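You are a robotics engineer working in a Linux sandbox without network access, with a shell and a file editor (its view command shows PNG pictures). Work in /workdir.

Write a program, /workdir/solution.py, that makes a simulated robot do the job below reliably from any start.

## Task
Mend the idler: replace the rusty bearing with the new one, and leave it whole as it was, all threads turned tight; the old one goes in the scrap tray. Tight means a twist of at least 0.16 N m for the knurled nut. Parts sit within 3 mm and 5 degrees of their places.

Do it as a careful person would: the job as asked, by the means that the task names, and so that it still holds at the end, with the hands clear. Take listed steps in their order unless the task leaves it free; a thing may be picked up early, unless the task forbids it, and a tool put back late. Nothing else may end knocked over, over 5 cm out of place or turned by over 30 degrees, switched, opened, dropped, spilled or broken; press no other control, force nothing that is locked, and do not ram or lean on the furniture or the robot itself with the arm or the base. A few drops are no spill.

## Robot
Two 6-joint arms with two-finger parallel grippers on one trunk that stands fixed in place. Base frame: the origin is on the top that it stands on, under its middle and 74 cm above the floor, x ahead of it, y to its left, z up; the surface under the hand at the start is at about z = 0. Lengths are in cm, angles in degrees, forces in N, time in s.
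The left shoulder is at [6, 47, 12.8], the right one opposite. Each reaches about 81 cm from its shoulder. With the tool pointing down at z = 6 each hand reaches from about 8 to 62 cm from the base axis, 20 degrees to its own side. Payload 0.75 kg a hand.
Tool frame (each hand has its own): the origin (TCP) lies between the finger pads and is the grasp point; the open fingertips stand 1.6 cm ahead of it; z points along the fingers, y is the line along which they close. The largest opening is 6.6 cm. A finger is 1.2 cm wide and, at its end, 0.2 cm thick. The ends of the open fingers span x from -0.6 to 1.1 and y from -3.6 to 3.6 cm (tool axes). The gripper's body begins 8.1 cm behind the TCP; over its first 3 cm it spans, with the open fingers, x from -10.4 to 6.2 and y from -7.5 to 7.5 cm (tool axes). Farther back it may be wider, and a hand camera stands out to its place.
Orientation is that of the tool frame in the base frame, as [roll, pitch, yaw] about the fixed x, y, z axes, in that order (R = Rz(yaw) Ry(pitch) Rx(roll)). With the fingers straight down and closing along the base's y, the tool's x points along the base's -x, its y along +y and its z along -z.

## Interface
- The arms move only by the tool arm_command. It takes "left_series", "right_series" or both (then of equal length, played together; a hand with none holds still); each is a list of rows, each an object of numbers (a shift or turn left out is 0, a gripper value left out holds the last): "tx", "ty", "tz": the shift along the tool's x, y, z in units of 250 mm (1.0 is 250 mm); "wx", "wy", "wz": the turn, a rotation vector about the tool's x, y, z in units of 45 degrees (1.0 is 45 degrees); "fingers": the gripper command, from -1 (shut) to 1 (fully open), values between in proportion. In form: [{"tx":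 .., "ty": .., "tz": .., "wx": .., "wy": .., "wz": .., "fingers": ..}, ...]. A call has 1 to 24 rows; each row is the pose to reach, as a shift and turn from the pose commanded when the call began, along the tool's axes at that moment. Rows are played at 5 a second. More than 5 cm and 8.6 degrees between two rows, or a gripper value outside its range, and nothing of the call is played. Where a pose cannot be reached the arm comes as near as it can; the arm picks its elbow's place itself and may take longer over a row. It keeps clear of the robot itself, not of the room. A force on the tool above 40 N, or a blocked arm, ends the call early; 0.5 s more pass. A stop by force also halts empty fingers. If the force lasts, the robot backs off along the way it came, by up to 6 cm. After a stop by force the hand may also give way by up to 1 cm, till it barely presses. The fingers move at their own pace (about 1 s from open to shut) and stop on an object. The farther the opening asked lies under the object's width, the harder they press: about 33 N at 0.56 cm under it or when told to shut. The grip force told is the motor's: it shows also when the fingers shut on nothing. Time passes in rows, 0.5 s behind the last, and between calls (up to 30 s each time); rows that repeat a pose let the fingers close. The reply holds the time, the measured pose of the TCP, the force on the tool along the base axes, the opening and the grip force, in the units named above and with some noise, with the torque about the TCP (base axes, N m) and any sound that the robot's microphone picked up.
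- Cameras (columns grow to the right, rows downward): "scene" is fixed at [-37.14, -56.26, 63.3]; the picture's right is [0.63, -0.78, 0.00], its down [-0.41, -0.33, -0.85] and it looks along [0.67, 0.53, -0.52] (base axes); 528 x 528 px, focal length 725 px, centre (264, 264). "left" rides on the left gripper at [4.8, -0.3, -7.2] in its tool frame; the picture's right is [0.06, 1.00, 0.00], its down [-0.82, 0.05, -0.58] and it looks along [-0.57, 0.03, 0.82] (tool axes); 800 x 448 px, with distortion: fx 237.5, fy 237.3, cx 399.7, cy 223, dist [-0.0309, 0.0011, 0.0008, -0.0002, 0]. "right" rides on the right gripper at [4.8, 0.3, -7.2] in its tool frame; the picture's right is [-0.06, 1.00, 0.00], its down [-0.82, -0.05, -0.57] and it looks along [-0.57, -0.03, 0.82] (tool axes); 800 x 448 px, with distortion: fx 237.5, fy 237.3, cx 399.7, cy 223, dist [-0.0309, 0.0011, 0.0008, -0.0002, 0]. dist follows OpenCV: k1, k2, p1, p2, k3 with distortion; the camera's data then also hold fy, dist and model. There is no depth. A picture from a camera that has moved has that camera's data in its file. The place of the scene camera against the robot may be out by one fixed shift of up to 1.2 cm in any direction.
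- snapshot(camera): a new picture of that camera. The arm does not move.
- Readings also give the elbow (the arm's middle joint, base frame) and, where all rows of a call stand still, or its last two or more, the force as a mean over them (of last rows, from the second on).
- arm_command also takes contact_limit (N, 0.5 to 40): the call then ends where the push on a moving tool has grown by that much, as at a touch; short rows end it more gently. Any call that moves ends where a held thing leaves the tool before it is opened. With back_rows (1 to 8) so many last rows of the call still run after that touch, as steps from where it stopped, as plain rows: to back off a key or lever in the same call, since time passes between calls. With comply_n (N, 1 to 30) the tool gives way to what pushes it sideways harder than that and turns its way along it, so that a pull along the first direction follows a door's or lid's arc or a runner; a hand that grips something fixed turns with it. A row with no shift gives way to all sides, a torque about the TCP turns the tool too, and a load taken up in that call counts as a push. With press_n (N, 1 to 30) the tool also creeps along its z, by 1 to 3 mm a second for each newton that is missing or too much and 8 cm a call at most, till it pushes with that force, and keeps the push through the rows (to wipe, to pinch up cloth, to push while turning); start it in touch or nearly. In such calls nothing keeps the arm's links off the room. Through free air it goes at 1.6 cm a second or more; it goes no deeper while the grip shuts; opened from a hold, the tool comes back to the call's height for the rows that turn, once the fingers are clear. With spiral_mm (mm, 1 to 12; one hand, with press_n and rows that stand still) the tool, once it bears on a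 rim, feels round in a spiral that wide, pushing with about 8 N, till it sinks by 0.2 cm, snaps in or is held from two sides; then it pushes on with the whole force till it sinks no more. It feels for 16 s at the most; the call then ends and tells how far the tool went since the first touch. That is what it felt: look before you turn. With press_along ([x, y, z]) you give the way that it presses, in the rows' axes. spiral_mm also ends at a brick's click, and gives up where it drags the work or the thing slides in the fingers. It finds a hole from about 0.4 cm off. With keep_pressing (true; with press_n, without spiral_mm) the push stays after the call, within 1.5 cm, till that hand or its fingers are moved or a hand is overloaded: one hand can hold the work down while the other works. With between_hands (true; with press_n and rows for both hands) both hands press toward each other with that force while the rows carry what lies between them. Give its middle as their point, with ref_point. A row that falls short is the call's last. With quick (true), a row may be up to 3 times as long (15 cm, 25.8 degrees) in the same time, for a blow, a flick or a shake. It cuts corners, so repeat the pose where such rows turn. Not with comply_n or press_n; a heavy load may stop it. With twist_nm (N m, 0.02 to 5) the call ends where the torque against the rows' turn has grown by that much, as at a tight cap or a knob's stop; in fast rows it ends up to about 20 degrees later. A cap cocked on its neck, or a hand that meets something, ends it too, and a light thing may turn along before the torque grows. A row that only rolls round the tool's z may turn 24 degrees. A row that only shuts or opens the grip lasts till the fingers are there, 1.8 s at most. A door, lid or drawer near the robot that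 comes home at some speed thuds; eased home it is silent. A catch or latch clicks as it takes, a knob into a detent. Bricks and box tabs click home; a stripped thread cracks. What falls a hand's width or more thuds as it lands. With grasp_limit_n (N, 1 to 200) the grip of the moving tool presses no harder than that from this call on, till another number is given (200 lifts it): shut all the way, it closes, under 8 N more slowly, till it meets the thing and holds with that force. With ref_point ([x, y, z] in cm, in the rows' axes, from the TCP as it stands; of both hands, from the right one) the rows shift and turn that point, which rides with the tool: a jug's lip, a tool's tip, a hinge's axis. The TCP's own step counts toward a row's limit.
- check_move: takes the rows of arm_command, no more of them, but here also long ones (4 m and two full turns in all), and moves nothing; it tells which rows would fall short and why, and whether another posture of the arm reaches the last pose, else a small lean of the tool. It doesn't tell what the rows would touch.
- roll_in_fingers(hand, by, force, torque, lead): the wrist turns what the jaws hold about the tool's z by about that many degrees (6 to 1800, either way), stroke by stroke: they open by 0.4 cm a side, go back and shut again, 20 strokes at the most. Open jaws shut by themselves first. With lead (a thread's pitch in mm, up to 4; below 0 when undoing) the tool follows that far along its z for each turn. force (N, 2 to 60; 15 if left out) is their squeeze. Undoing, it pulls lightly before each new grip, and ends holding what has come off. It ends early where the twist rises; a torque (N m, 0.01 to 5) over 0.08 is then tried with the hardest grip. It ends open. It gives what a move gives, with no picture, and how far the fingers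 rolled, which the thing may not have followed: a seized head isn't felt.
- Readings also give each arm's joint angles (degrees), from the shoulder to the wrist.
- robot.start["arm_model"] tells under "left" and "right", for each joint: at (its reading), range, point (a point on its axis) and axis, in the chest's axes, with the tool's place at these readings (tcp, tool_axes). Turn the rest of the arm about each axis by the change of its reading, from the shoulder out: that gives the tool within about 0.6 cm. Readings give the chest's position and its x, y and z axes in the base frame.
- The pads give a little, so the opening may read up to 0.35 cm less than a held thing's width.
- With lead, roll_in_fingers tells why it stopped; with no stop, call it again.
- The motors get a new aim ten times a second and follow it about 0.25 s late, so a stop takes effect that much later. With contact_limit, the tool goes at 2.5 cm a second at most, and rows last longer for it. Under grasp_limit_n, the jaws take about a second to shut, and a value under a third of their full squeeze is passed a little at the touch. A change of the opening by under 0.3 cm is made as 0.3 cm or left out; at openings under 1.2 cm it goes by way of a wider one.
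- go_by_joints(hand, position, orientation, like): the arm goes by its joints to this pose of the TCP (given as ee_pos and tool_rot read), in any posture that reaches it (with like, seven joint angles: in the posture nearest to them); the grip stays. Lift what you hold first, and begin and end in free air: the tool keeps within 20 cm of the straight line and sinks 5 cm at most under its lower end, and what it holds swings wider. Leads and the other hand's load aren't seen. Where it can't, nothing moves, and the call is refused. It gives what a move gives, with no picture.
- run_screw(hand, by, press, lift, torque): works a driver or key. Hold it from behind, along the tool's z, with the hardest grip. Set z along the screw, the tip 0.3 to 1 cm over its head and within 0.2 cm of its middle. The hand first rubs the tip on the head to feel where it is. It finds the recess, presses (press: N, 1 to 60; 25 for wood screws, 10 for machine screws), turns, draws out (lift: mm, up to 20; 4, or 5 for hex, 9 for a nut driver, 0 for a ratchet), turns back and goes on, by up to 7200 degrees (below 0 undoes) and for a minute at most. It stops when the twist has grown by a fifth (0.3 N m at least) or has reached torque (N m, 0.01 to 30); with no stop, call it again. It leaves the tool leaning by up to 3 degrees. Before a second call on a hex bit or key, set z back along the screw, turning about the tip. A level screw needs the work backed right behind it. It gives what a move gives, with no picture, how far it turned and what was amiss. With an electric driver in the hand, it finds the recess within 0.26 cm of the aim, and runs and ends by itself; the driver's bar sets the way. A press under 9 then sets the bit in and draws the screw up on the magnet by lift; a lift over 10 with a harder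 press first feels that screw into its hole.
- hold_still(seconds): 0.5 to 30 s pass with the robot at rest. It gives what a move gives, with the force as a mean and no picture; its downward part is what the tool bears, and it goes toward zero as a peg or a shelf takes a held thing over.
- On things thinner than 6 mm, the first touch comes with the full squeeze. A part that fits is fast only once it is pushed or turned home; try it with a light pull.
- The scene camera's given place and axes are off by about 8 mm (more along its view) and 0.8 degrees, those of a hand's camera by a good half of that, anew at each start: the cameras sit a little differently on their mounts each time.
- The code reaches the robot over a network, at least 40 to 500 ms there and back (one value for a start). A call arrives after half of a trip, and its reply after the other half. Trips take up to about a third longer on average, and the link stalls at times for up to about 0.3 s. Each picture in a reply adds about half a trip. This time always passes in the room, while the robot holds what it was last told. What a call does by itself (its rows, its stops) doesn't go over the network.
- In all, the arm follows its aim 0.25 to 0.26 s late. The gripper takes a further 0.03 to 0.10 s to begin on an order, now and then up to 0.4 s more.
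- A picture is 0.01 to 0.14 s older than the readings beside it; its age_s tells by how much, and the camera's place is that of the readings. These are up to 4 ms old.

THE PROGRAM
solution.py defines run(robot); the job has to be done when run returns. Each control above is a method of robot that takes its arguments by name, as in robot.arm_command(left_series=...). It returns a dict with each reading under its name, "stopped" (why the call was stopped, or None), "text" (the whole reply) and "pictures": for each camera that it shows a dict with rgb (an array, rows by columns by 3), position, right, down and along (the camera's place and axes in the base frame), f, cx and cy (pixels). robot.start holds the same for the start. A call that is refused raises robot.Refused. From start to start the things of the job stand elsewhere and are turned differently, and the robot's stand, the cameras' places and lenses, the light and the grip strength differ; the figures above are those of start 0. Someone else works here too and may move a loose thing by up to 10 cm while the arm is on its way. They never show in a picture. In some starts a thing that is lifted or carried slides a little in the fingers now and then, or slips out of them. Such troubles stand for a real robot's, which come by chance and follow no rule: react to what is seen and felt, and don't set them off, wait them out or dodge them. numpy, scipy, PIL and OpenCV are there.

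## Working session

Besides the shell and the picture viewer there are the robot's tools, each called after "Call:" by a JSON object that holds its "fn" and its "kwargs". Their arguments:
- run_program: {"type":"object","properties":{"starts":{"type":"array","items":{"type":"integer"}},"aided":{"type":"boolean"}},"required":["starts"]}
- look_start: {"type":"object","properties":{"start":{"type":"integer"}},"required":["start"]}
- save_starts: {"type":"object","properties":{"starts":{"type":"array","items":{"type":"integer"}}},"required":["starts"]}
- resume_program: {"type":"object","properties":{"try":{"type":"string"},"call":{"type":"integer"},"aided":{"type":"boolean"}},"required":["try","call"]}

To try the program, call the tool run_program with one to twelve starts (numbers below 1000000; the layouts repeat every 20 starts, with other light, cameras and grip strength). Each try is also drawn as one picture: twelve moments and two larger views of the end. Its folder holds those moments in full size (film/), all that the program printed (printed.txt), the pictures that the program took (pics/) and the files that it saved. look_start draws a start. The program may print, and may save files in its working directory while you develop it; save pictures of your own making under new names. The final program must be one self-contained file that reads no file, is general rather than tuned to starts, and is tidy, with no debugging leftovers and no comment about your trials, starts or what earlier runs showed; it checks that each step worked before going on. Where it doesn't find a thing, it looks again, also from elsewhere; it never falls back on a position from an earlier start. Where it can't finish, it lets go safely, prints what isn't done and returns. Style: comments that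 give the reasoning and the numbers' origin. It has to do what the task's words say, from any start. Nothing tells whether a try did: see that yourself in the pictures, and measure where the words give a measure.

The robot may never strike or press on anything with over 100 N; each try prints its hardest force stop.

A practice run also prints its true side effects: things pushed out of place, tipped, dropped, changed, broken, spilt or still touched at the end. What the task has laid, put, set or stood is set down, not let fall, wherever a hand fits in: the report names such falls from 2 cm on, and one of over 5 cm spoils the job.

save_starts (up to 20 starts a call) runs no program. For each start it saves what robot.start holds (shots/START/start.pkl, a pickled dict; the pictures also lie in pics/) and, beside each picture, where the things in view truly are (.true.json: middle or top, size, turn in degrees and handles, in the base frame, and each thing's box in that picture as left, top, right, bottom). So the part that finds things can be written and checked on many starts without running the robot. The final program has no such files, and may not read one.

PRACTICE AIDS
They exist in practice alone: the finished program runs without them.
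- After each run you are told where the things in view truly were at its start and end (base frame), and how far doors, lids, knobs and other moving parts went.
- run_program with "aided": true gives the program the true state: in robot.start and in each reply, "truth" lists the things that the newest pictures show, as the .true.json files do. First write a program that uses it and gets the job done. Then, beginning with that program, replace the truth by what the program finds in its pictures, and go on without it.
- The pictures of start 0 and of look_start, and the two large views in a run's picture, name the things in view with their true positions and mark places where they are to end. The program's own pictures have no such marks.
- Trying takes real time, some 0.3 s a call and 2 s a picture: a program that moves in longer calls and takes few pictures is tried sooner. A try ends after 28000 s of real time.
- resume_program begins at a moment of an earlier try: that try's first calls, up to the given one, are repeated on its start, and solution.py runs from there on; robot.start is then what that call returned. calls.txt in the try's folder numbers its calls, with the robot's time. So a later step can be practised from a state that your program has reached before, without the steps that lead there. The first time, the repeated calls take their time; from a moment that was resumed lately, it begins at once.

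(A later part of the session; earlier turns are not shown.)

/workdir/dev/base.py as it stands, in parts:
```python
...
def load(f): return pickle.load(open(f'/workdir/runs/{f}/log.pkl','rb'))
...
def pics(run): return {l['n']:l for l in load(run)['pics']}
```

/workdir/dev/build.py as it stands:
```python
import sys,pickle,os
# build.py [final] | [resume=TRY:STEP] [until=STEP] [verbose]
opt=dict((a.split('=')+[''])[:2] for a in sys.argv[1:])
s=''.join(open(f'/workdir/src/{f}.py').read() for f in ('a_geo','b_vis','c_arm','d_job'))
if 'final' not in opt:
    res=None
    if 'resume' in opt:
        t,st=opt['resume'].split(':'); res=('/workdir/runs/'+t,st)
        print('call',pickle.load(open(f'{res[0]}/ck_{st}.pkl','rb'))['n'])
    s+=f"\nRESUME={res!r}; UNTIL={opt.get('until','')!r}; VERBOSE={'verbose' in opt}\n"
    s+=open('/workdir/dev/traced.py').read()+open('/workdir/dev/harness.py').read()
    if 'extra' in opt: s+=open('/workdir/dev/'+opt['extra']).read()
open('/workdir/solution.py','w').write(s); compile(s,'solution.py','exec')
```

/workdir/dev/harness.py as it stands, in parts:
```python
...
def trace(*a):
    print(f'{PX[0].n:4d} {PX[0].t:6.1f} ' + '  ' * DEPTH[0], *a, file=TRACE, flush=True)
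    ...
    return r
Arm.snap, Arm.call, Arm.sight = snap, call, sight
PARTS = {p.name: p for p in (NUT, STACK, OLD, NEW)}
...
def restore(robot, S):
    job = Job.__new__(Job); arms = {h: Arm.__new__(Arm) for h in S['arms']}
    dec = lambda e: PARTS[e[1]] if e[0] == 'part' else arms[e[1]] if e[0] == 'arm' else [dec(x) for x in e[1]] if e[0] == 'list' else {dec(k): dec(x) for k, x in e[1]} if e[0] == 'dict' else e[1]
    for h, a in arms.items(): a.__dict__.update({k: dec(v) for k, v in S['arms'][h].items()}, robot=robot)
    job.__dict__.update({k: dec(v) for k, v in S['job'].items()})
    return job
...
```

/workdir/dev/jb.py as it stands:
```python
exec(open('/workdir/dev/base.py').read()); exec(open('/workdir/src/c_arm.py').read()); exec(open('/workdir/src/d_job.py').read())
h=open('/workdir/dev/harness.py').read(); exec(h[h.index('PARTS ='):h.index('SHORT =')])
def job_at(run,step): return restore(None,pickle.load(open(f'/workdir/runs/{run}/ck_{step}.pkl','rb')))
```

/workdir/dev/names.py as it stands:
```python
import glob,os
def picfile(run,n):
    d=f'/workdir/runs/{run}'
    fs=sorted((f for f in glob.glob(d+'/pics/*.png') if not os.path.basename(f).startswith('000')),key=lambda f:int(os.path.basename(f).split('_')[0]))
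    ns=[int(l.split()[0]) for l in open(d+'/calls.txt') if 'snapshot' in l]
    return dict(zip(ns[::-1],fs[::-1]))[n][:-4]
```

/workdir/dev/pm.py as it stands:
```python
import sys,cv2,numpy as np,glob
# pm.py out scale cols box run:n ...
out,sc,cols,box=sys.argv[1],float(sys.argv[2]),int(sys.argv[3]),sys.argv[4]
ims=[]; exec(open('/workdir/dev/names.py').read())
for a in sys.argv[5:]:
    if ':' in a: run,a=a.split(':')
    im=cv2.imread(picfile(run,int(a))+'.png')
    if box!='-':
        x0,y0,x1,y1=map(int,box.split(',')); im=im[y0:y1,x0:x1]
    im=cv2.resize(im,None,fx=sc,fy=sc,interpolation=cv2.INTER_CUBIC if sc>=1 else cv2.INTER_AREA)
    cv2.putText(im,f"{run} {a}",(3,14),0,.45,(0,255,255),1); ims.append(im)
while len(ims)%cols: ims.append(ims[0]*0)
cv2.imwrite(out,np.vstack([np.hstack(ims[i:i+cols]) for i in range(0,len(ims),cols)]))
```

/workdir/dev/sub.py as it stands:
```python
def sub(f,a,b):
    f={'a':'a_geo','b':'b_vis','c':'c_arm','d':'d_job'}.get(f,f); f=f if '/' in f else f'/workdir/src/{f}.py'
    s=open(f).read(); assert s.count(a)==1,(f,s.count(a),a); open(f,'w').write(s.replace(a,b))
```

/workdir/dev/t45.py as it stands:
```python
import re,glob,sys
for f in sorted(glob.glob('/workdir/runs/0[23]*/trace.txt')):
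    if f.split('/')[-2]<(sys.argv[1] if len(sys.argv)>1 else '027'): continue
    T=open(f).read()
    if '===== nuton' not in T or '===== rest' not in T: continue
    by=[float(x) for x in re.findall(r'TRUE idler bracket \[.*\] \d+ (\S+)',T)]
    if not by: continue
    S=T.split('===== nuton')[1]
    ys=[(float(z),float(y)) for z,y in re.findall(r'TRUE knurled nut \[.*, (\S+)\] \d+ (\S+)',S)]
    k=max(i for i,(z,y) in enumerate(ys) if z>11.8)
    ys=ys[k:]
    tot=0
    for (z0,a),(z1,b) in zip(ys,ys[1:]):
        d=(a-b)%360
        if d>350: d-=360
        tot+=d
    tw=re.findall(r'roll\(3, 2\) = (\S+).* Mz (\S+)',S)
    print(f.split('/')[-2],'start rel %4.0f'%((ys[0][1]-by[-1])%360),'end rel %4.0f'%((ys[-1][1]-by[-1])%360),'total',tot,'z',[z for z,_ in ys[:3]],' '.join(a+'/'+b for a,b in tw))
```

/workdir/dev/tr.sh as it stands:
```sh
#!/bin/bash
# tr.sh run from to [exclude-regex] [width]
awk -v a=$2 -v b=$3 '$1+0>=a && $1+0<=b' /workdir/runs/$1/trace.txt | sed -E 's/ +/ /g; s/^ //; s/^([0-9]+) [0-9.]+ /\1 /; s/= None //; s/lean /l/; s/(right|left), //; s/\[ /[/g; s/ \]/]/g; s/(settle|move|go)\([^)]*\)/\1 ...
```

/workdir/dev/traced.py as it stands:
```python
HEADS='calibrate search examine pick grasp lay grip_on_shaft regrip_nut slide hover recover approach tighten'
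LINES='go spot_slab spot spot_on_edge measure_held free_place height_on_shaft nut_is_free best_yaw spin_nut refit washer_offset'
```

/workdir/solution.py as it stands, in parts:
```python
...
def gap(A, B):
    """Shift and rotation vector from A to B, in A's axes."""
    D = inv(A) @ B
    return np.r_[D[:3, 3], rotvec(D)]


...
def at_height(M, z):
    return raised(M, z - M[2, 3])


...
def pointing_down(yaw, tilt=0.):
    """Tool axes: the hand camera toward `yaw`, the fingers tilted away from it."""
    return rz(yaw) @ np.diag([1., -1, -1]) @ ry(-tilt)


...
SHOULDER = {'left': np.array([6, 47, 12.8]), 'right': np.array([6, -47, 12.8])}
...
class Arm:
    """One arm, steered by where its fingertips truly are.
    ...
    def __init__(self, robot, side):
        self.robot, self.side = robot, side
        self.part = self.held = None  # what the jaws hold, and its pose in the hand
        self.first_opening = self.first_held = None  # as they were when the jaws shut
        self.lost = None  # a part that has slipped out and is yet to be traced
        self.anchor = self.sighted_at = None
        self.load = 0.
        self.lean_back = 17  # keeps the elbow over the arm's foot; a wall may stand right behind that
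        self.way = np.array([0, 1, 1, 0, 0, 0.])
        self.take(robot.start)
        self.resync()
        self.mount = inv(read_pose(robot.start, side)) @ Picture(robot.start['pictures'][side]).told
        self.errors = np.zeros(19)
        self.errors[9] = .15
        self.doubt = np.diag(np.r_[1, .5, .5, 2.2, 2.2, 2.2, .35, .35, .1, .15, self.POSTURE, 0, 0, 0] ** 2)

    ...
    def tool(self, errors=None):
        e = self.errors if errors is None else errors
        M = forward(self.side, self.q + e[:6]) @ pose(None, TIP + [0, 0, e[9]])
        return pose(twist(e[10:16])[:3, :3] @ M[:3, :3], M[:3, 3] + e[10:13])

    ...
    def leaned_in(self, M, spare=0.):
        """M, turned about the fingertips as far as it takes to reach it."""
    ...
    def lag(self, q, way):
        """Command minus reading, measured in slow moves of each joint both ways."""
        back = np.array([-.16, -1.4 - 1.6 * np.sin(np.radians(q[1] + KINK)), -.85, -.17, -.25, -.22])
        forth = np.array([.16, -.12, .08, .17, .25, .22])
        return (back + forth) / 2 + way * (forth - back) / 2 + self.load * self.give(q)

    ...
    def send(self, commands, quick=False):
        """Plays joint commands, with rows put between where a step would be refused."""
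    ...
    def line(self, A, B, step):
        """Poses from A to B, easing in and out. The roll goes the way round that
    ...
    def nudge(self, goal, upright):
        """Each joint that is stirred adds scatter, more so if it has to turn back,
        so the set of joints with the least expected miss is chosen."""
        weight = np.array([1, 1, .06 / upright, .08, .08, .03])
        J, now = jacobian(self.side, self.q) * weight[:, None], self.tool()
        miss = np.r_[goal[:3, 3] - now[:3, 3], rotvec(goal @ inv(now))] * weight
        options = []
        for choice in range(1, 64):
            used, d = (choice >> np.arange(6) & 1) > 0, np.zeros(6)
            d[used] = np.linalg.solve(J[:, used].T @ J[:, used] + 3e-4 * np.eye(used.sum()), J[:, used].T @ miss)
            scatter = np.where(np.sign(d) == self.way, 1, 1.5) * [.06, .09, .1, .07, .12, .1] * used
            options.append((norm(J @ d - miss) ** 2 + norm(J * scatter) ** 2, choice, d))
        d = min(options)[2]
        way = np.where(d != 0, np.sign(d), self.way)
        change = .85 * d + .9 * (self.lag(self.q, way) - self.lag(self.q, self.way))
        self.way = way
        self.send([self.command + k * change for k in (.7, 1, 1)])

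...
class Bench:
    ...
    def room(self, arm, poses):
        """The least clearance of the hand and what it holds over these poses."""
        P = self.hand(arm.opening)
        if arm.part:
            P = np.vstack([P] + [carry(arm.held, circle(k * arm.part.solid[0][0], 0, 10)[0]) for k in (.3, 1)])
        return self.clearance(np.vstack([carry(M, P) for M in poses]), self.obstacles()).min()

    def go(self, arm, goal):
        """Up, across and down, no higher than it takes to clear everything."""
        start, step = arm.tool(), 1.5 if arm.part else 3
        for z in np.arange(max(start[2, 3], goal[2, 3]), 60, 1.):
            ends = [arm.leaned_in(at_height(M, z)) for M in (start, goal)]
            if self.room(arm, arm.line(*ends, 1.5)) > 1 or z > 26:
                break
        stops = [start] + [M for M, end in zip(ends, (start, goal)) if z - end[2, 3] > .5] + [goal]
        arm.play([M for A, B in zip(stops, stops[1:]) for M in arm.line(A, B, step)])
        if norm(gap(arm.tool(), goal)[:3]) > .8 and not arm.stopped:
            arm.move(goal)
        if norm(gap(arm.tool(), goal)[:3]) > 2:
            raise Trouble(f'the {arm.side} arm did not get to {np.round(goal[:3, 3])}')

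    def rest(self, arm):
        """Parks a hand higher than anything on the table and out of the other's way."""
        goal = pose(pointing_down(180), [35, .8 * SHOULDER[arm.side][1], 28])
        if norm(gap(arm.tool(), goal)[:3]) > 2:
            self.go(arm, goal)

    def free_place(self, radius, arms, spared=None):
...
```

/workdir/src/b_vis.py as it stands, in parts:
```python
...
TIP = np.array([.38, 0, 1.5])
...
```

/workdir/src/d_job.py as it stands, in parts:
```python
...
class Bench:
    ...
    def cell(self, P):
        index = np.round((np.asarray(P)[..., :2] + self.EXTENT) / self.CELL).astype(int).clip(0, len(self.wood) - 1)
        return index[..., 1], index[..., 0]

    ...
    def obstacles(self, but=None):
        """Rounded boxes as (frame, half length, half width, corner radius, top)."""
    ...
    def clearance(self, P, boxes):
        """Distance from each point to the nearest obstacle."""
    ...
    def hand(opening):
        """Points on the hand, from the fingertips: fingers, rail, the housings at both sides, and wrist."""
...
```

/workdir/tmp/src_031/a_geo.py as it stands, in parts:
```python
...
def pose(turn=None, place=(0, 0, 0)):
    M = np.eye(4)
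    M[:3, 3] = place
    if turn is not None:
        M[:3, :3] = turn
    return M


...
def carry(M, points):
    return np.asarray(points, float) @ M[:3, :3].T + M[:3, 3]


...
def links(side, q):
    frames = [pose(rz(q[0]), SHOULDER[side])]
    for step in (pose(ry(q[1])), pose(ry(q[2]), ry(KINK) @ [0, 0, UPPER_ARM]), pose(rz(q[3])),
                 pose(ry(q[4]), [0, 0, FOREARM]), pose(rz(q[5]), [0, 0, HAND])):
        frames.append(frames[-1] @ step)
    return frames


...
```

```bash
cd /workdir && grep -E "TRUE (knurl|new|rusty)|=====|STOPPED|TROUBLE|SOUND|spot_on|< search|refit|< grasp" runs/037_start126/trace.txt | awk '$1>215' | sed -E 's/ +/ /g; s/tip.*//; s/TRUE //; s/^ ([0-9]+) [0-9.]+/\1/; s/refit\(\) = //' | cut -c1-100 | head -190 | paste -sd'|' | fold -w 4000
```

```text
226 ([49.24 32.9 -0. ]/0.1,0.58) |229 new bearing [48.8, 32.8, 2.3] 0 0|229 < grasp = True |232 new bearing [48.6, 33.7, 3.8] 81 0|243 new bearing [48.4, 33.7, 1.4] 90 0|243 ([48.97 32.79 1.57]/90.0,0.62) |243 ===== edge new bearing|252 STOPPED stopped in row 20 (left hand): the force on the tool passed its limit at 40 N (the readi|252 TROUBLE the left arm did not get to [53. 38. 22.]|266 rusty bearing [23.3, 1.8, 3.8] 0 0|268 rusty bearing [23.3, 1.8, 4.3] 0 0|270 rusty bearing [23.3, 1.8, 4.9] 0 0|272 rusty bearing [23.3, 1.8, 5.4] 0 0|274 rusty bearing [23.3, 1.9, 5.9] 0 0|276 rusty bearing [23.3, 1.9, 6.5] 0 0|278 rusty bearing [23.3, 1.9, 7.0] 0 0|280 rusty bearing [23.2, 2.0, 7.5] 1 0|282 rusty bearing [23.2, 2.0, 8.0] 0 0|284 rusty bearing [23.2, 2.0, 8.5] 0 0|286 rusty bearing [23.1, 2.0, 8.9] 0 0|288 rusty bearing [23.1, 2.0, 9.2] 0 0|290 rusty bearing [23.1, 2.1, 9.6] 0 0|292 rusty bearing [23.1, 2.0, 10.6] 0 0|294 rusty bearing [23.0, 2.0, 12.1] 0 0|297 rusty bearing [1.3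, 18.0, 3.3] 0 0|310 rusty bearing [1.5, 18.0, 0.6] 0 0|310 ([ 1.98 17.91 0.11]/0.0,0.79) |313 ([ 1.96 17.84 0.2 ]/0.0,0.88) |315 ([ 1.97 17.84 0.19]/0.0,0.91) |326 ([ 1.95 17.87 0.15]/0.0,0.93) |328 ([ 1.98 17.85 0.17]/0.0,0.92) |331 rusty bearing [1.4, 18.2, 2.6] 0 0|331 < grasp = True |334 rusty bearing [1.3, 18.4, 4.0] 81 0|346 rusty bearing [1.2, 18.3, 1.4] 90 0|346 ([ 2.02 17.8 1.44]/89.9,0.59) |346 ===== edge rusty bearing|373 spot_on_edge([12], rusty bearing) = [ 1.79 17.78 1.48]/89.7 |373 < search = [ 1.79 17.78 1.48]/89.7 |377 ([ 1.97 17.85 1.52]/89.7,0.65) |380 ([ 1.97 17.82 1.53]/89.7,0.73) |383 ([ 2.01 17.82 1.47]/89.7,0.52) |386 rusty bearing [1.2, 18.3, 3.4] 90 0|386 < grasp = True |389 rusty bearing [1.3, 18.0, 3.7] 35 0|401 rusty bearing [1.1, 17.8, 0.6] 0 0|401 ([ 1.48 17.68 0.21]/0.0,0.84) |404 < search = [ 1.49 17.86 0.3 ]/5.0 |412 ([ 1.48 17.72 0.08]/0.1,0.77) |414 rusty bearing [-5.2, 21.3, 0.6] 0 0|414 ([ 1.48 17.72 0.08]/0.1,0.00) |416 < grasp = False |419 < search = [-4.7 21.26 0.23]/4.6 |427 ([-4.72 21.25 0.12]/0.0,0.75) |429 ([-4.7 21.3 0.12]/0.1,0.76) |431 ([-4.7 21.26 0.08]/0.1,0.71) |434 rusty bearing [-5.1, 21.4, 2.4] 1 0|434 < grasp = True |437 rusty bearing [33.7, 14.4, 3.1] 1 0|448 rusty bearing [33.7, 14.1, 0.6] 0 0|448 ([34.04 13.87 0.16]/0.0,0.77) 
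```

```bash
cd /workdir && dev/tr.sh 037_start126 246 254 NOTHING 330; dev/tr.sh 036_start126 324 335 NOTHING 330; cat > dev/t51.py <<'E'
exec(open('/workdir/dev/jb.py').read())
J=job_at('037_start126','scrap')
for run,ns in ('037_start126',(250,252)),('036_start126',(325,328,331,332,333)):
    for c in load(run)['calls']:
        if c['n'] in ns:
            F=links('left',c['q']); M=F[-1]@pose(None,TIP); P=carry(M,J.hand(5)); cl=J.clearance(P,J.obstacles())
            print(c['n'],c['q'],c['qc']-c['q'],'elbow',F[2][:3,3],'tip',M[:3,3],'min',cl.min().round(1),P[cl.argmin()],'wall',J.walls[J.cell(P)].min())
print([ (x,round(float(J.walls[J.cell(np.array([x,38]))]),1)) for x in range(54,70,2)])
E
python3 dev/t51.py; python3 dev/pm.py tmp/m.png .8 2 - 037_start126:247 249 251 036_start126:335
```

```text
246 go tip [25.72 32.79 15.34] l0.3 q5 -2 open 4.95 Mz -0.02 
247 spot() 
248 go tip [25.88 31.36 11.45] l0.3 q5 -53 open 4.95 Mz -0.03 
249 spot() 
250 go tip [26.52 33.73 11.2] l0.6 q5 49 open 4.95 Mz 0.03 
251 spot() 
252 STOPPED stopped in row 20 (left hand): the force on the tool passed its limit at 40 N (the readings are from after the stop); the commanded pose is now the measured one F [12.9, -3.5, 14.1]
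252 TROUBLE the left arm did not get to [53. 38. 22.]
324 refit() = ([1.93 17.87 -0.02]/0.0,0.65) 
325 move tip [-21.74 16.13 0.46] l34.9 q5 28 open 4.41 Mz 0.22 
333 STOPPED stopped in row 3 (left hand): the force on the tool passed its limit at 40 N (the readings are from after the stop); the commanded pose is now the measured one F [-3.0, -1.1, 2.8]
334 settle tip [-21.75 16.11 0.46] l34.9 q5 28 open 4.41 Mz -0.04 
335 refit() = ([1.94 17.89 -0.02]/0.0,0.60) 
250 [-15.51  21.98  79.03   1.75  80.98  49.47] [ 0.12 -2.37 -0.14  0.26  0.07  0.17] elbow [22.14 42.52 38.39] tip [49.81 35.81 11.22] min 4.5 [58.12 35.86 20.62] wall 4.5
252 [-15.57  27.99  39.1    2.82 115.02   2.72] [ 0.   -1.27 -0.38 -0.17 -0.25 -0.22] elbow [24.63 41.81 36.5 ] tip [50.37 35.64 26.75] min 1.0 [61.62 34.25 36.02] wall 1.0
325 [-115.7    20.49  114.05   26.16   75.28   28.31] [ 0.28  0.12  0.34  0.27 -0.58 -0.2 ] elbow [-0.97 32.51 38.82] tip [ 2.27 17.67  0.88] min 2.3 [-2.61  7.84  6.96] wall 7.219544457292887
328 [-115.8    20.49  114.11   26.36   75.23   28.32] [ 0.83  1.26  0.2   0.08 -0.43 -0.55] elbow [-1.   32.52 38.82] tip [ 2.28 17.65  0.89] min 2.3 [-2.66  7.85  6.96] wall 7.219544457292887
331 [-115.8    20.5   114.09   26.36   75.24   28.32] [ 1.36  2.4   0.22 -0.46 -0.44 -0.89] elbow [-1.   32.52 38.81] tip [ 2.28 17.64  0.89] min 2.3 [-2.66  7.84  6.96] wall 7.219544457292887
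332 [-115.76   20.53  114.04   26.29   75.3    28.39] [ 1.58  2.69  0.28 -0.62 -0.5  -1.06] elbow [-1.  32.5 38.8] tip [ 2.28 17.65  0.89] min 2.3 [-2.65  7.83  6.95] wall 7.219544457292887
333 [-115.71   20.5   114.03   26.17   75.28   28.46] [ 0.   -1.18 -0.39 -0.17 -0.25 -0.22] elbow [-0.98 32.51 38.81] tip [ 2.26 17.66  0.88] min 2.3 [-2.64  7.84  6.95] wall 7.219544457292887
[(54, 8.5), (56, 6.5), (58, 4.5), (60, 2.5), (62, 0.5), (64, -1.5), (66, -2.0), (68, -2.0)]
```

View /workdir/tmp/m.png

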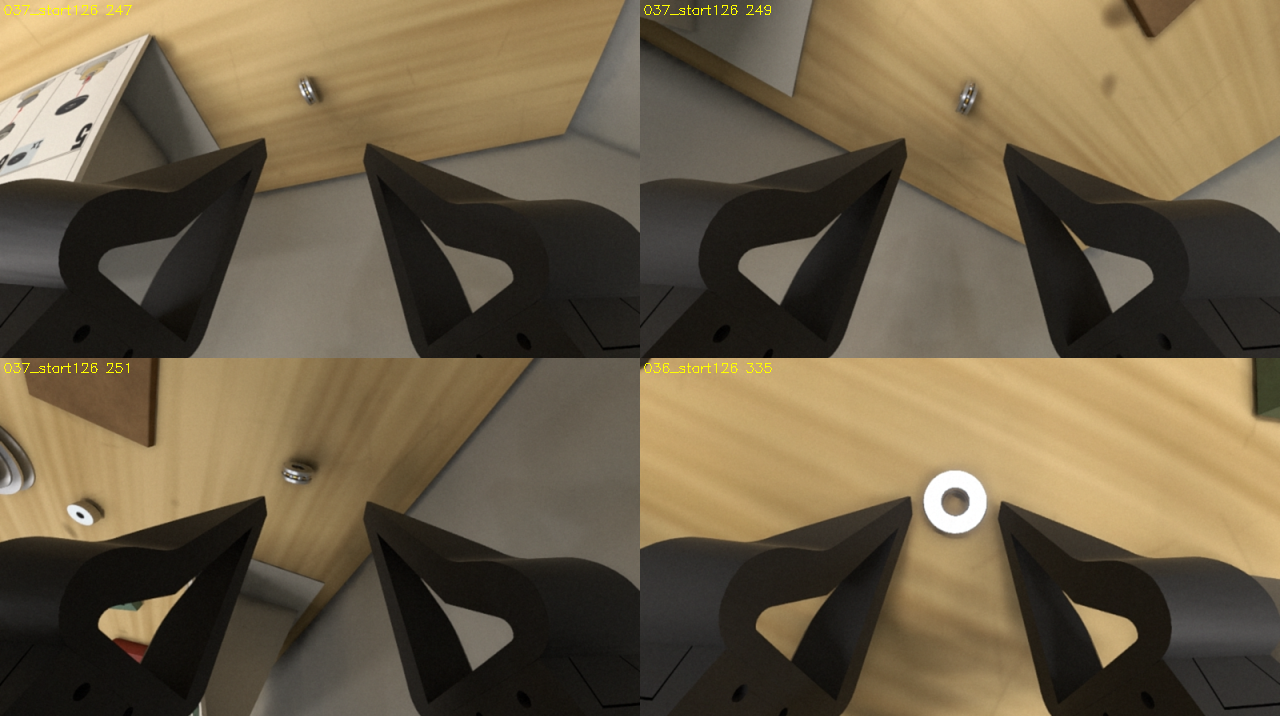

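```bash
cd /workdir && python3 - <<'E'
exec(open('/workdir/dev/sub.py').read())
sub('d','''        """Up, across and down, no higher than it takes to clear everything."""
        start, step = arm.tool(), 1.5 if arm.part else 3
        for z in np.arange(max(start[2, 3], goal[2, 3]), 60, 1.):
            ends = [arm.leaned_in(at_height(M, z)) for M in (start, goal)]
            if self.room(arm, arm.line(*ends, 1.5)) > 1 or z > 26:
                break
        stops = [start] + [M for M, end in zip(ends, (start, goal)) if z - end[2, 3] > .5] + [goal]
''','''        """Up, across and down, no higher than it takes to clear everything. Where no height
        helps, as beside a wall, the hand turns on a detour by its resting place."""
        start, step, detour = arm.tool(), 1.5 if arm.part else 3, []
        lowest = max(start[2, 3], goal[2, 3])
        for z in np.arange(lowest, max(lowest, 27) + .5):
            up, over = (arm.leaned_in(at_height(M, z)) for M in (start, goal))
            if self.room(arm, arm.line(up, over, 1.5)) > 1:
                break
        if self.room(arm, arm.line(up, over, 1.5)) < min(1, self.room(arm, [up, over]) - .5):
            detour = [arm.home]
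        stops = [start] + [up] * (z > start[2, 3] + .5) + detour + [over] * (z > goal[2, 3] + .5) + [goal]
'''.replace('* (z > start[2, 3] + .5)','* int(z > start[2, 3] + .5)').replace('* (z > goal[2, 3] + .5)','* int(z > goal[2, 3] + .5)'))
sub('d','''        """Parks a hand higher than anything on the table and out of the other's way."""
        goal = pose(pointing_down(180), [35, .8 * SHOULDER[arm.side][1], 28])
        if norm(gap(arm.tool(), goal)[:3]) > 2:
            self.go(arm, goal)
''','''        if norm(gap(arm.tool(), arm.home)[:3]) > 2:
            self.go(arm, arm.home)
''')
sub('c','''        self.part = self.held = None  # what''','''        self.home = pose(pointing_down(180), [35, .8 * SHOULDER[side][1], 28])  # over everything, out of the other's way
        self.part = self.held = None  # what''')
sub('c','''        self.send([self.command + k * change for k in (.7, 1, 1)])''','''        # A degree beyond the friction is some 15 N, should the hand be against something.
        least, most = self.q + d + self.lag(self.q, -1) - 1, self.q + d + self.lag(self.q, 1) + 1
        self.send([np.clip(self.command + k * change, least, most) for k in (.7, 1, 1)])''')
h=open('/workdir/dev/harness.py').read()
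h=h.replace("Arm.snap, Arm.call, Arm.sight = snap, call, sight","""_play = Arm.play
def play(self, poses, free=True):
    top = max(M[2, 3] for M in poses)
    if any(norm(gap(M, self.home)) < .01 for M in poses[1:-1]): trace('DETOUR')
    elif top > 26 and top > max(poses[0][2, 3], poses[-1][2, 3]) + 2: trace('HIGHWAY')
    return _play(self, poses, free)
Arm.snap, Arm.call, Arm.sight, Arm.play = snap, call, sight, play""")
h=h.replace("robot=robot)\n    job.__dict__","robot=robot, home=pose(pointing_down(180), [35, .8 * SHOULDER[h][1], 28]))\n    job.__dict__")
open('/workdir/dev/harness.py','w').write(h)
E
python3 dev/build.py verbose && python3 -m pyflakes solution.py | head
```

```text
python3.13: No module named pyflakes
```

Call:
{"fn": "run_program", "kwargs": {"starts": [145,165,120,121,124,127,130,132,133,134,136,137], "aided": true}}

```text
start 145: the program ran to its end; ended at 990 s after 564 calls; force stops 0; side effects: none; picture: runs/038_start145/film.png
truly, at the start (base frame, cm): idler bracket middle [41.0, 4.7, 5.5], turned -57.0 degrees; new bearing middle [38.3, 35.3, 1.5], turned -165.0 degrees; step pulley middle [41.0, 4.7, 6.4], turned -57.0 degrees; flanged bush middle [41.0, 4.7, 8.4], turned -57.0 degrees; end washer middle [41.0, 4.7, 9.9], turned -57.0 degrees; knurled nut middle [41.0, 4.7, 10.9], turned -57.0 degrees; scrap top [42.2, -27.1, 0.4], turned -122.0 degrees; scrap tray middle [42.2, -27.1, 1.3], turned -122.0 degrees; spares board middle [38.6, 37.6, 0.8], turned -123.0 degrees; pulley leaflet middle [62.3, 1.2, 13.3], turned -87.0 degrees
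truly, at the end (base frame, cm): idler bracket middle [40.9, 4.7, 5.5], turned -58.0 degrees; step pulley middle [40.9, 4.7, 6.4], turned -55.0 degrees; flanged bush middle [40.9, 4.7, 8.4], turned -55.0 degrees; end washer middle [40.9, 4.7, 9.9], turned -56.0 degrees; knurled nut middle [40.9, 4.7, 10.9], turned 113.0 degrees; rusty bearing middle [42.3, -27.2, 1.0], turned -160.0 degrees; scrap top [42.2, -27.1, 0.4], turned -122.0 degrees; spares board middle [38.6, 37.6, 0.8], turned -123.0 degrees; scrap tray middle [42.2, -27.1, 1.3], turned -122.0 degrees
survey@0 nutoff@33 stackoff@133 scrap@186 [205: the rusty bearing slipped out of the left hand] newon@315 stackon@391 nuton@438 rest@563 DONE 564 989.7 left wall 2177 cpu 14

start 165: the program ran to its end; ended at 1051 s after 534 calls; force stops 0; side effects: none; picture: runs/038_start165/film.png
truly, at the start (base frame, cm): idler bracket middle [41.0, 4.7, 5.5], turned -57.0 degrees; new bearing middle [38.3, 35.3, 1.5], turned -165.0 degrees; step pulley middle [41.0, 4.7, 6.4], turned -57.0 degrees; flanged bush middle [41.0, 4.7, 8.4], turned -57.0 degrees; end washer middle [41.0, 4.7, 9.9], turned -57.0 degrees; knurled nut middle [41.0, 4.7, 10.9], turned -57.0 degrees; scrap top [42.2, -27.1, 0.4], turned -122.0 degrees; scrap tray middle [42.2, -27.1, 1.3], turned -122.0 degrees; spares board middle [38.6, 37.6, 0.8], turned -123.0 degrees; pulley leaflet middle [62.3, 1.2, 13.3], turned -87.0 degrees
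truly, at the end (base frame, cm): idler bracket middle [40.5, 5.0, 5.5], turned -65.0 degrees; step pulley middle [40.5, 5.1, 6.4], turned -55.0 degrees; flanged bush middle [40.5, 5.1, 8.4], turned -55.0 degrees; end washer middle [40.5, 5.1, 9.9], turned -55.0 degrees; knurled nut middle [40.5, 5.0, 10.9], turned 177.0 degrees; rusty bearing middle [42.1, -27.3, 1.0], turned -171.0 degrees; scrap top [42.2, -27.1, 0.4], turned -122.0 degrees; spares board middle [38.6, 37.6, 0.8], turned -123.0 degrees; scrap tray middle [42.2, -27.1, 1.3], turned -122.0 degrees
survey@0 nutoff@33 stackoff@136 scrap@192 newon@293 stackon@357 nuton@411 rest@532 DONE 534 1050.4 left wall 2379 cpu 14

start 120: the program ran to its end; ended at 972 s after 479 calls; force stops 0; side effects: none; picture: runs/038_start120/film.png
truly, at the start (base frame, cm): idler bracket middle [22.5, -7.5, 5.5], turned -139.0 degrees; new bearing middle [33.2, 19.4, 1.1], turned -25.0 degrees; step pulley middle [22.5, -7.5, 6.4], turned -139.0 degrees; flanged bush middle [22.5, -7.5, 8.4], turned -139.0 degrees; end washer middle [22.5, -7.5, 9.9], turned -139.0 degrees; knurled nut middle [22.5, -7.5, 10.9], turned -139.0 degrees; scrap top [28.3, -32.3, 0.4], turned -126.0 degrees; scrap tray middle [28.3, -32.3, 1.3], turned -126.0 degrees; spares board middle [28.1, 24.3, 0.8], turned -98.0 degrees
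truly, at the end (base frame, cm): idler bracket middle [22.5, -7.5, 5.5], turned -139.0 degrees; new bearing middle [22.5, -7.6, 3.4], turned -39.0 degrees; step pulley middle [22.6, -7.5, 6.4], turned -139.0 degrees; end washer middle [22.6, -7.5, 9.9], turned -139.0 degrees; knurled nut middle [22.5, -7.5, 10.9], turned 54.0 degrees; rusty bearing middle [28.5, -32.3, 1.0], turned 120.0 degrees; scrap top [28.3, -32.3, 0.4], turned -126.0 degrees; scrap tray middle [28.3, -32.3, 1.3], turned -126.0 degrees; spares board middle [28.1, 24.3, 0.8], turned -98.0 degrees; pulley leaflet middle [48.4, -5.3, 13.3], turned -92.0 degrees
survey@0 nutoff@32 stackoff@111 scrap@155 newon@209 stackon@319 nuton@376 rest@477 DONE 479 972.0 right wall 2161 cpu 13

start 121: the program ran to its end; ended at 825 s after 502 calls; force stops 0; side effects: none; picture: runs/038_start121/film.png
truly, at the start (base frame, cm): idler bracket middle [21.3, 5.1, 5.5], turned -130.0 degrees; new bearing middle [40.4, 29.0, 1.5], turned -142.0 degrees; step pulley middle [21.3, 5.1, 6.4], turned -130.0 degrees; flanged bush middle [21.3, 5.1, 8.4], turned -130.0 degrees; end washer middle [21.3, 5.1, 9.9], turned -130.0 degrees; knurled nut middle [21.3, 5.1, 10.9], turned -130.0 degrees; scrap top [32.1, -24.5, 0.4], turned -89.0 degrees; scrap tray middle [32.1, -24.5, 1.3], turned -89.0 degrees; pulley leaflet middle [55.7, -0.7, 13.3], turned -97.0 degrees; spares board middle [42.7, 35.7, 0.8], turned -86.0 degrees
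truly, at the end (base frame, cm): idler bracket middle [21.0, 5.1, 5.5], turned -134.0 degrees; step pulley middle [21.0, 5.1, 6.4], turned -133.0 degrees; flanged bush middle [21.0, 5.1, 8.4], turned -133.0 degrees; end washer middle [20.9, 5.1, 9.9], turned -133.0 degrees; knurled nut middle [21.0, 5.1, 10.9], turned 35.0 degrees; rusty bearing middle [32.3, -24.5, 1.0], turned -136.0 degrees; scrap top [32.1, -24.5, 0.4], turned -89.0 degrees; spares board middle [42.7, 35.7, 0.8], turned -86.0 degrees; scrap tray middle [32.1, -24.5, 1.3], turned -89.0 degrees
survey@0 nutoff@32 stackoff@131 scrap@178 newon@268 stackon@344 nuton@401 rest@500 DONE 502 825.1 left wall 1831 cpu 13

start 124: the program ran to its end; ended at 1313 s after 754 calls; force stops 0; side effects: none; picture: runs/038_start124/film.png
truly, at the start (base frame, cm): idler bracket middle [22.0, 5.2, 5.5], turned -102.0 degrees; new bearing middle [37.7, 40.6, 1.5], turned 142.0 degrees; step pulley middle [22.0, 5.2, 6.4], turned -102.0 degrees; flanged bush middle [22.0, 5.2, 8.4], turned -102.0 degrees; end washer middle [22.0, 5.2, 9.9], turned -102.0 degrees; knurled nut middle [22.0, 5.2, 10.9], turned -102.0 degrees; scrap top [41.9, -18.9, 0.4], turned -61.0 degrees; pulley leaflet middle [57.7, 8.7, 13.3], turned -86.0 degrees; spares board middle [36.6, 34.6, 0.8], turned -70.0 degrees; scrap tray middle [41.9, -18.9, 1.3], turned -61.0 degrees
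truly, at the end (base frame, cm): idler bracket middle [22.6, 5.8, 5.5], turned -95.0 degrees; step pulley middle [22.6, 5.8, 6.4], turned -110.0 degrees; end washer middle [22.6, 5.8, 9.9], turned 155.0 degrees; knurled nut middle [22.6, 5.8, 10.9], turned 70.0 degrees; rusty bearing middle [41.9, -18.8, 1.0], turned -152.0 degrees; scrap top [41.9, -18.9, 0.4], turned -61.0 degrees; spares board middle [36.6, 34.6, 0.8], turned -70.0 degrees; scrap tray middle [41.9, -18.9, 1.3], turned -61.0 degrees; pulley leaflet middle [57.7, 8.7, 13.3], turned -86.0 degrees
survey@0 nutoff@32 stackoff@115 [156: the pulley slipped out of the left hand] [264: the pulley slipped out of the left hand] scrap@316 newon@398 stackon@478 [553: the pulley is not down on its seat] [579: the pulley is not down on its seat] [602: the pulley is not down on its seat] nuton@627 rest@752 DONE 754 1313.2 left wall 2672 cpu 21

start 127: the program ran to its end; ended at 961 s after 542 calls; force stops 0; side effects: none; picture: runs/038_start127/film.png
truly, at the start (base frame, cm): idler bracket middle [5.5, 20.3, 5.5], turned -63.0 degrees; new bearing middle [26.2, 31.4, 1.1], turned 180.0 degrees; step pulley middle [5.5, 20.3, 6.4], turned -63.0 degrees; knurled nut middle [5.5, 20.3, 10.9], turned -63.0 degrees; scrap top [25.5, -21.4, 0.4], turned -65.0 degrees; spares board middle [24.5, 39.2, 0.8], turned -69.0 degrees; scrap tray middle [25.5, -21.4, 1.3], turned -65.0 degrees
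truly, at the end (base frame, cm): idler bracket middle [5.5, 20.4, 5.5], turned -63.0 degrees; step pulley middle [5.5, 20.4, 6.4], turned -64.0 degrees; end washer middle [5.5, 20.3, 9.9], turned -65.0 degrees; knurled nut middle [5.5, 20.4, 10.9], turned 106.0 degrees; rusty bearing middle [25.5, -21.6, 1.0], turned -12.0 degrees; scrap top [25.5, -21.4, 0.4], turned -65.0 degrees; spares board middle [24.5, 39.2, 0.8], turned -69.0 degrees; scrap tray middle [25.5, -21.4, 1.3], turned -65.0 degrees; pulley leaflet middle [46.7, 4.0, 13.3], turned -88.0 degrees
survey@0 nutoff@37 stackoff@119 scrap@164 newon@256 stackon@372 nuton@440 rest@539 DONE 542 961.2 left wall 2098 cpu 15

start 130: the program ran to its end; ended at 1049 s after 545 calls; force stops 0; side effects: none; picture: runs/038_start130/film.png
truly, at the start (base frame, cm): idler bracket middle [26.4, 3.2, 5.5], turned -101.0 degrees; new bearing middle [24.0, 37.5, 1.2], turned 123.0 degrees; step pulley middle [26.4, 3.2, 6.4], turned -101.0 degrees; flanged bush middle [26.4, 3.2, 8.4], turned -101.0 degrees; end washer middle [26.4, 3.2, 9.9], turned -101.0 degrees; knurled nut middle [26.4, 3.2, 10.9], turned -101.0 degrees; scrap top [39.4, -20.9, 0.4], turned -62.0 degrees; pulley leaflet middle [52.5, 16.0, 13.3], turned -83.0 degrees; scrap tray middle [39.4, -20.9, 1.3], turned -62.0 degrees; spares board middle [28.1, 42.1, 0.8], turned -64.0 degrees
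truly, at the end (base frame, cm): idler bracket middle [26.6, 3.5, 5.5], turned -98.0 degrees; step pulley middle [26.6, 3.4, 6.4], turned -97.0 degrees; end washer middle [26.6, 3.5, 9.9], turned -97.0 degrees; knurled nut middle [26.6, 3.5, 10.9], turned 68.0 degrees; rusty bearing middle [39.6, -20.8, 1.0], turned -70.0 degrees; scrap top [39.5, -20.9, 0.4], turned -62.0 degrees; spares board middle [28.1, 42.1, 0.8], turned -64.0 degrees; scrap tray middle [39.5, -20.9, 1.3], turned -62.0 degrees; pulley leaflet middle [52.5, 16.0, 13.3], turned -83.0 degrees
survey@0 nutoff@32 stackoff@120 scrap@168 newon@260 stackon@371 nuton@425 rest@544 DONE 545 1049.2 left wall 2178 cpu 14

start 132: the program ran to its end; ended at 850 s after 508 calls; force stops 0; side effects: none; picture: runs/038_start132/film.png
truly, at the start (base frame, cm): idler bracket middle [26.5, 7.8, 5.5], turned -112.0 degrees; new bearing middle [27.2, 28.1, 1.5], turned -140.0 degrees; step pulley middle [26.5, 7.8, 6.4], turned -112.0 degrees; flanged bush middle [26.5, 7.8, 8.4], turned -112.0 degrees; end washer middle [26.5, 7.8, 9.9], turned -112.0 degrees; knurled nut middle [26.5, 7.8, 10.9], turned -112.0 degrees; scrap top [33.7, -26.7, 0.4], turned -75.0 degrees; pulley leaflet middle [50.0, 8.9, 13.3], turned -83.0 degrees; spares board middle [26.8, 31.6, 0.8], turned -95.0 degrees; scrap tray middle [33.7, -26.7, 1.3], turned -75.0 degrees
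truly, at the end (base frame, cm): idler bracket middle [26.4, 7.8, 5.5], turned -113.0 degrees; step pulley middle [26.4, 7.8, 6.4], turned -113.0 degrees; flanged bush middle [26.4, 7.8, 8.4], turned -113.0 degrees; end washer middle [26.4, 7.8, 9.9], turned -113.0 degrees; knurled nut middle [26.4, 7.8, 10.9], turned 64.0 degrees; rusty bearing middle [33.6, -26.7, 1.0], turned -89.0 degrees; scrap top [33.7, -26.7, 0.4], turned -75.0 degrees; spares board middle [26.8, 31.6, 0.8], turned -95.0 degrees; scrap tray middle [33.7, -26.7, 1.3], turned -75.0 degrees; pulley leaflet middle [50.0, 8.9, 13.3], turned -83.0 degrees
survey@0 nutoff@32 stackoff@115 scrap@171 newon@257 stackon@331 nuton@392 rest@507 DONE 508 850.4 left wall 1907 cpu 13

start 133: the program ran to its end; ended at 1079 s after 537 calls; force stops 0; side effects: id pulley is still touched; picture: runs/038_start133/film.png
truly, at the start (base frame, cm): idler bracket middle [14.5, 0.5, 5.5], turned -76.0 degrees; new bearing middle [36.7, 40.4, 1.5], turned 136.0 degrees; step pulley middle [14.5, 0.5, 6.4], turned -76.0 degrees; flanged bush middle [14.5, 0.5, 8.4], turned -76.0 degrees; end washer middle [14.5, 0.5, 9.9], turned -76.0 degrees; knurled nut middle [14.5, 0.5, 10.9], turned -76.0 degrees; scrap top [39.0, -12.8, 0.4], turned -101.0 degrees; pulley leaflet middle [55.2, 22.5, 13.3], turned -88.0 degrees; scrap tray middle [39.0, -12.8, 1.3], turned -101.0 degrees; spares board middle [33.2, 39.0, 0.8], turned -57.0 degrees
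truly, at the end (base frame, cm): idler bracket middle [14.5, 0.6, 5.5], turned -76.0 degrees; new bearing middle [14.5, 0.6, 3.4], turned 68.0 degrees; step pulley middle [14.3, 6.0, 22.4], turned -78.0 degrees; flanged bush middle [14.3, 6.0, 24.4], turned -78.0 degrees; end washer middle [14.4, 5.9, 25.8], turned -78.0 degrees; knurled nut middle [4.4, 14.0, 0.8], turned -60.0 degrees; rusty bearing middle [39.0, -12.9, 1.0], turned -127.0 degrees; scrap top [39.0, -12.8, 0.4], turned -101.0 degrees; scrap tray middle [39.0, -12.8, 1.3], turned -101.0 degrees
survey@0 nutoff@32 stackoff@125 scrap@173 newon@274 stackon@360 [413: the idler was not found] [444: the idler was not found] [475: the idler was not found] [506: the idler was not found] [537: the idler was not found] FAILED 537 Trouble('the idler was not found')

start 134: the program ran to its end; ended at 877 s after 481 calls; force stops 0; side effects: none; picture: runs/038_start134/film.png
truly, at the start (base frame, cm): idler bracket middle [12.7, 17.8, 5.5], turned -93.0 degrees; new bearing middle [26.8, 27.8, 1.5], turned 9.0 degrees; step pulley middle [12.7, 17.8, 6.4], turned -93.0 degrees; end washer middle [12.7, 17.8, 9.9], turned -93.0 degrees; knurled nut middle [12.7, 17.8, 10.9], turned -93.0 degrees; scrap top [16.7, -29.8, 0.4], turned -92.0 degrees; spares board middle [26.6, 35.3, 0.8], turned -117.0 degrees; scrap tray middle [16.7, -29.8, 1.3], turned -92.0 degrees
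truly, at the end (base frame, cm): idler bracket middle [12.7, 17.9, 5.5], turned -93.0 degrees; step pulley middle [12.6, 17.9, 6.4], turned -92.0 degrees; flanged bush middle [12.6, 17.9, 8.4], turned -92.0 degrees; end washer middle [12.6, 17.9, 9.9], turned -93.0 degrees; knurled nut middle [12.7, 17.9, 10.9], turned 49.0 degrees; rusty bearing middle [16.8, -29.5, 1.0], turned -87.0 degrees; scrap top [16.7, -29.8, 0.4], turned -92.0 degrees; spares board middle [26.6, 35.3, 0.8], turned -117.0 degrees; scrap tray middle [16.7, -29.8, 1.3], turned -92.0 degrees; pulley leaflet middle [38.7, -7.2, 13.3], turned -96.0 degrees
survey@0 nutoff@32 stackoff@141 scrap@182 newon@264 stackon@335 nuton@387 rest@480 DONE 481 877.3 left wall 1997 cpu 13

start 136: the program ran to its end; ended at 925 s after 524 calls; force stops 0; side effects: none; picture: runs/038_start136/film.png
truly, at the start (base frame, cm): idler bracket middle [15.0, -5.7, 5.5], turned -137.0 degrees; new bearing middle [25.0, 35.5, 1.0], turned -164.0 degrees; step pulley middle [15.0, -5.7, 6.4], turned -137.0 degrees; end washer middle [15.0, -5.7, 9.9], turned -137.0 degrees; knurled nut middle [15.0, -5.7, 10.9], turned -137.0 degrees; scrap top [25.7, -26.3, 0.4], turned -91.0 degrees; scrap tray middle [25.7, -26.3, 1.3], turned -91.0 degrees; spares board middle [33.4, 32.3, 0.8], turned -66.0 degrees; pulley leaflet middle [48.4, -12.4, 13.3], turned -92.0 degrees
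truly, at the end (base frame, cm): idler bracket middle [14.4, -5.7, 5.5], turned -132.0 degrees; new bearing middle [14.4, -5.8, 3.4], turned 121.0 degrees; step pulley middle [14.4, -5.7, 6.4], turned -132.0 degrees; flanged bush middle [14.4, -5.7, 8.4], turned -132.0 degrees; end washer middle [14.4, -5.7, 9.9], turned -132.0 degrees; knurled nut middle [14.4, -5.7, 10.9], turned 22.0 degrees; rusty bearing middle [25.9, -26.3, 1.0], turned 145.0 degrees; scrap top [25.7, -26.3, 0.4], turned -91.0 degrees; spares board middle [33.4, 32.3, 0.8], turned -66.0 degrees; scrap tray middle [25.7, -26.3, 1.3], turned -91.0 degrees; pulley leaflet middle [48.4, -12.4, 13.3], turned -92.0 degrees
survey@0 nutoff@32 stackoff@113 scrap@164 newon@220 [271: the new bearing slipped out of the right hand] stackon@347 nuton@407 rest@522 DONE 524 924.9 right wall 2087 cpu 15

start 137: the program ran to its end; ended at 1002 s after 528 calls; force stops 0; side effects: none; picture: runs/038_start137/film.png
truly, at the start (base frame, cm): idler bracket middle [16.6, 8.7, 5.5], turned -113.0 degrees; new bearing middle [29.5, 28.7, 1.1], turned 31.0 degrees; step pulley middle [16.6, 8.7, 6.4], turned -113.0 degrees; end washer middle [16.6, 8.7, 9.9], turned -113.0 degrees; knurled nut middle [16.6, 8.7, 10.9], turned -113.0 degrees; scrap top [38.2, -28.5, 0.4], turned -85.0 degrees; pulley leaflet middle [52.5, 10.6, 13.3], turned -91.0 degrees; spares board middle [35.2, 31.1, 0.8], turned -86.0 degrees; scrap tray middle [38.2, -28.5, 1.3], turned -85.0 degrees
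truly, at the end (base frame, cm): idler bracket middle [16.5, 8.8, 5.5], turned -114.0 degrees; step pulley middle [16.5, 8.8, 6.4], turned -114.0 degrees; end washer middle [16.5, 8.8, 9.9], turned -114.0 degrees; knurled nut middle [16.5, 8.8, 10.9], turned 53.0 degrees; rusty bearing middle [38.1, -28.5, 1.0], turned -155.0 degrees; scrap top [38.2, -28.5, 0.4], turned -85.0 degrees; spares board middle [35.2, 31.1, 0.8], turned -86.0 degrees; scrap tray middle [38.2, -28.5, 1.3], turned -85.0 degrees; pulley leaflet middle [52.5, 10.6, 13.3], turned -91.0 degrees
survey@0 nutoff@32 stackoff@126 scrap@170 newon@258 stackon@361 nuton@413 rest@526 DONE 528 1001.7 left wall 2141 cpu 15
```

```bash
cd /workdir && python3 dev/t45.py 038 | cut -c1-150; grep -cE "DETOUR" runs/038*/trace.txt | paste -sd' ' | sed 's/runs.038_start//g; s/.trace.txt//g'; grep -cE "HIGHWAY" runs/038*/trace.txt | paste -sd' '| sed 's/runs.038_start//g; s/.trace.txt//g'; dev/tr.sh 038_start133 376 392 | grep -v " \. tip"; python3 - <<'E'
exec(open('/workdir/dev/base.py').read())
print([n for n in pics('038_start133') if 372<n<392 or 125<n<160])
E
```

```text
038_start120 start rel  189 end rel  193 total 2156.0 z [12.1, 11.5, 11.4] 1.96/0.26 2.66/0.33 2.94/0.34
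038_start121 start rel  167 end rel  169 total 2158.0 z [12.1, 11.5, 11.4] 1.67/0.24 2.93/0.29 3.28/0.18 3.36/0.13 3.27/0.03 2.56/0.16 2.42/0.29 2.96/
038_start124 start rel  150 end rel  165 total 2145.0 z [11.9, 11.5, 11.4] 1.96/0.17 2.40/0.20 3.36/0.28 3.21/0.26 3.01/0.19 3.07/0.21 3.46/0.02 2.17/
038_start127 start rel  172 end rel  169 total 2163.0 z [12.1, 11.5, 11.4] 1.65/0.36 3.04/0.35 2.93/0.32 2.51/0.54
038_start130 start rel  162 end rel  166 total 2156.0 z [12.0, 11.5, 11.4] 2.04/0.24 2.93/0.24 2.83/0.32 2.79/0.33 3.01/0.35 2.88/0.38
038_start132 start rel  181 end rel  177 total 2164.0 z [12.5, 11.7, 11.5] 2.00/0.32 3.09/0.36 3.01/0.21 2.49/0.39 2.70/0.49
038_start134 start rel  133 end rel  142 total 2151.0 z [12.2, 11.5, 11.4] 1.76/0.28 3.05/0.35 2.64/0.32
038_start136 start rel  149 end rel  154 total 2155.0 z [12.0, 11.5, 11.4] 2.08/0.31 2.63/0.38 2.62/0.40
038_start137 start rel  159 end rel  167 total 2152.0 z [12.1, 11.5, 11.4] 1.78/0.33 2.98/0.34 2.69/0.31
038_start145 start rel  168 end rel  171 total 2157.0 z [12.1, 11.5, 11.4] 1.50/0.36
038_start165 start rel  176 end rel  242 total 2454.0 z [12.3, 11.6, 11.5] 1.60/0.27 2.99/0.33 2.87/0.33
120:0 121:0 124:0 127:0 130:0 132:0 133:0 134:0 136:0 137:0 145:0 165:0
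120:0 121:0 124:0 127:0 130:0 132:0 133:0 134:0 136:0 137:0 145:0 165:0
379 settle tip [0.71 19.69 4.22] l0.1 q5 2 open 4.96 Mz 0.02 
380 refit() = ([15.03 19.97 -0.06]/0.1,0.65) 
381 grip(pulley, [15.03 19.97 -0.06]/0.1, 200) = True tip [0.75 19.62 4.26] l0.4 q5 2 open 3.21 Mz 0.06 part [0.82 19.39 -0.06]/0.1 
382 move tip [0.75 19.67 6.11] l0.3 q5 2 open 3.21 Mz 0.05 part [0.82 19.45 1.79]/0.0 
383 TRUE step pulley [15.3, 20.1, 4.3] 0 0
383 TRUE flanged bush [15.3, 20.1, 6.3] 0 0
383 TRUE end washer [15.4, 20.1, 7.8] 0 0
383 measure_held(left) = True tip [0.75 19.67 6.11] l0.3 q5 2 open 3.21 Mz 0.05 part [0.83 19.47 1.81]/0.2 held [-0.2 0.02 4.3]/0.3
383 < grasp = True tip [0.75 19.67 6.11] l0.3 q5 2 open 3.21 Mz 0.05 part [0.83 19.47 1.81]/0.2 
383 < pick tip [0.75 19.67 6.11] l0.3 q5 2 open 3.21 Mz 0.05 part [0.83 19.47 1.81]/0.2 
384 measure_held(left) = True tip [0.75 19.67 6.11] l0.3 q5 2 open 3.21 Mz 0.05 part [0.83 19.47 1.82]/0.2 held [-0.2 0.02 4.3]/0.3
386 go tip [-0.13 0.15 16.27] l0.4 q5 -1 open 3.21 Mz 0.04 part [-0.1 -0.05 11.97]/0.2 
387 TRUE step pulley [14.5, 0.5, 14.5] 0 0
387 TRUE flanged bush [14.5, 0.5, 16.5] 0 0
387 TRUE end washer [14.5, 0.5, 18.0] 0 0
387 sighted False shift [0. -0. -0.]
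388 go tip [-0.74 5.1 23.83] l0.3 q5 2 open 3.21 Mz 0.02 part [-0.68 4.93 19.53]/0.6 
389 TRUE step pulley [13.9, 5.5, 22.1] 1 0
389 TRUE flanged bush [13.9, 5.5, 24.1] 1 0
389 TRUE end washer [13.9, 5.4, 25.5] 1 0
389 spot_slab() = ([2.14 0.29 0.]/0.0,0.10) 
390 go tip [12.81 30.43 23.91] l1.5 q5 2 open 3.21 Mz 0.02 part [12.89 30.39 19.61]/1.7 
391 TRUE step pulley [27.5, 30.9, 22.1] 2 0
391 TRUE flanged bush [27.5, 30.9, 24.1] 2 0
391 TRUE end washer [27.6, 30.9, 25.6] 2 0
391 spot_slab() = ([14.04 1.48 0.]/0.0,0.78) 
392 go tip [-1.12 6.11 24.2] l0.4 q5 2 open 3.21 Mz -0.01 part [-1.04 5.91 19.9]/0.5 
[128, 130, 132, 135, 137, 139, 141, 143, 145, 147, 149, 151, 153, 155, 157, 380, 383, 384, 387, 389, 391]
```

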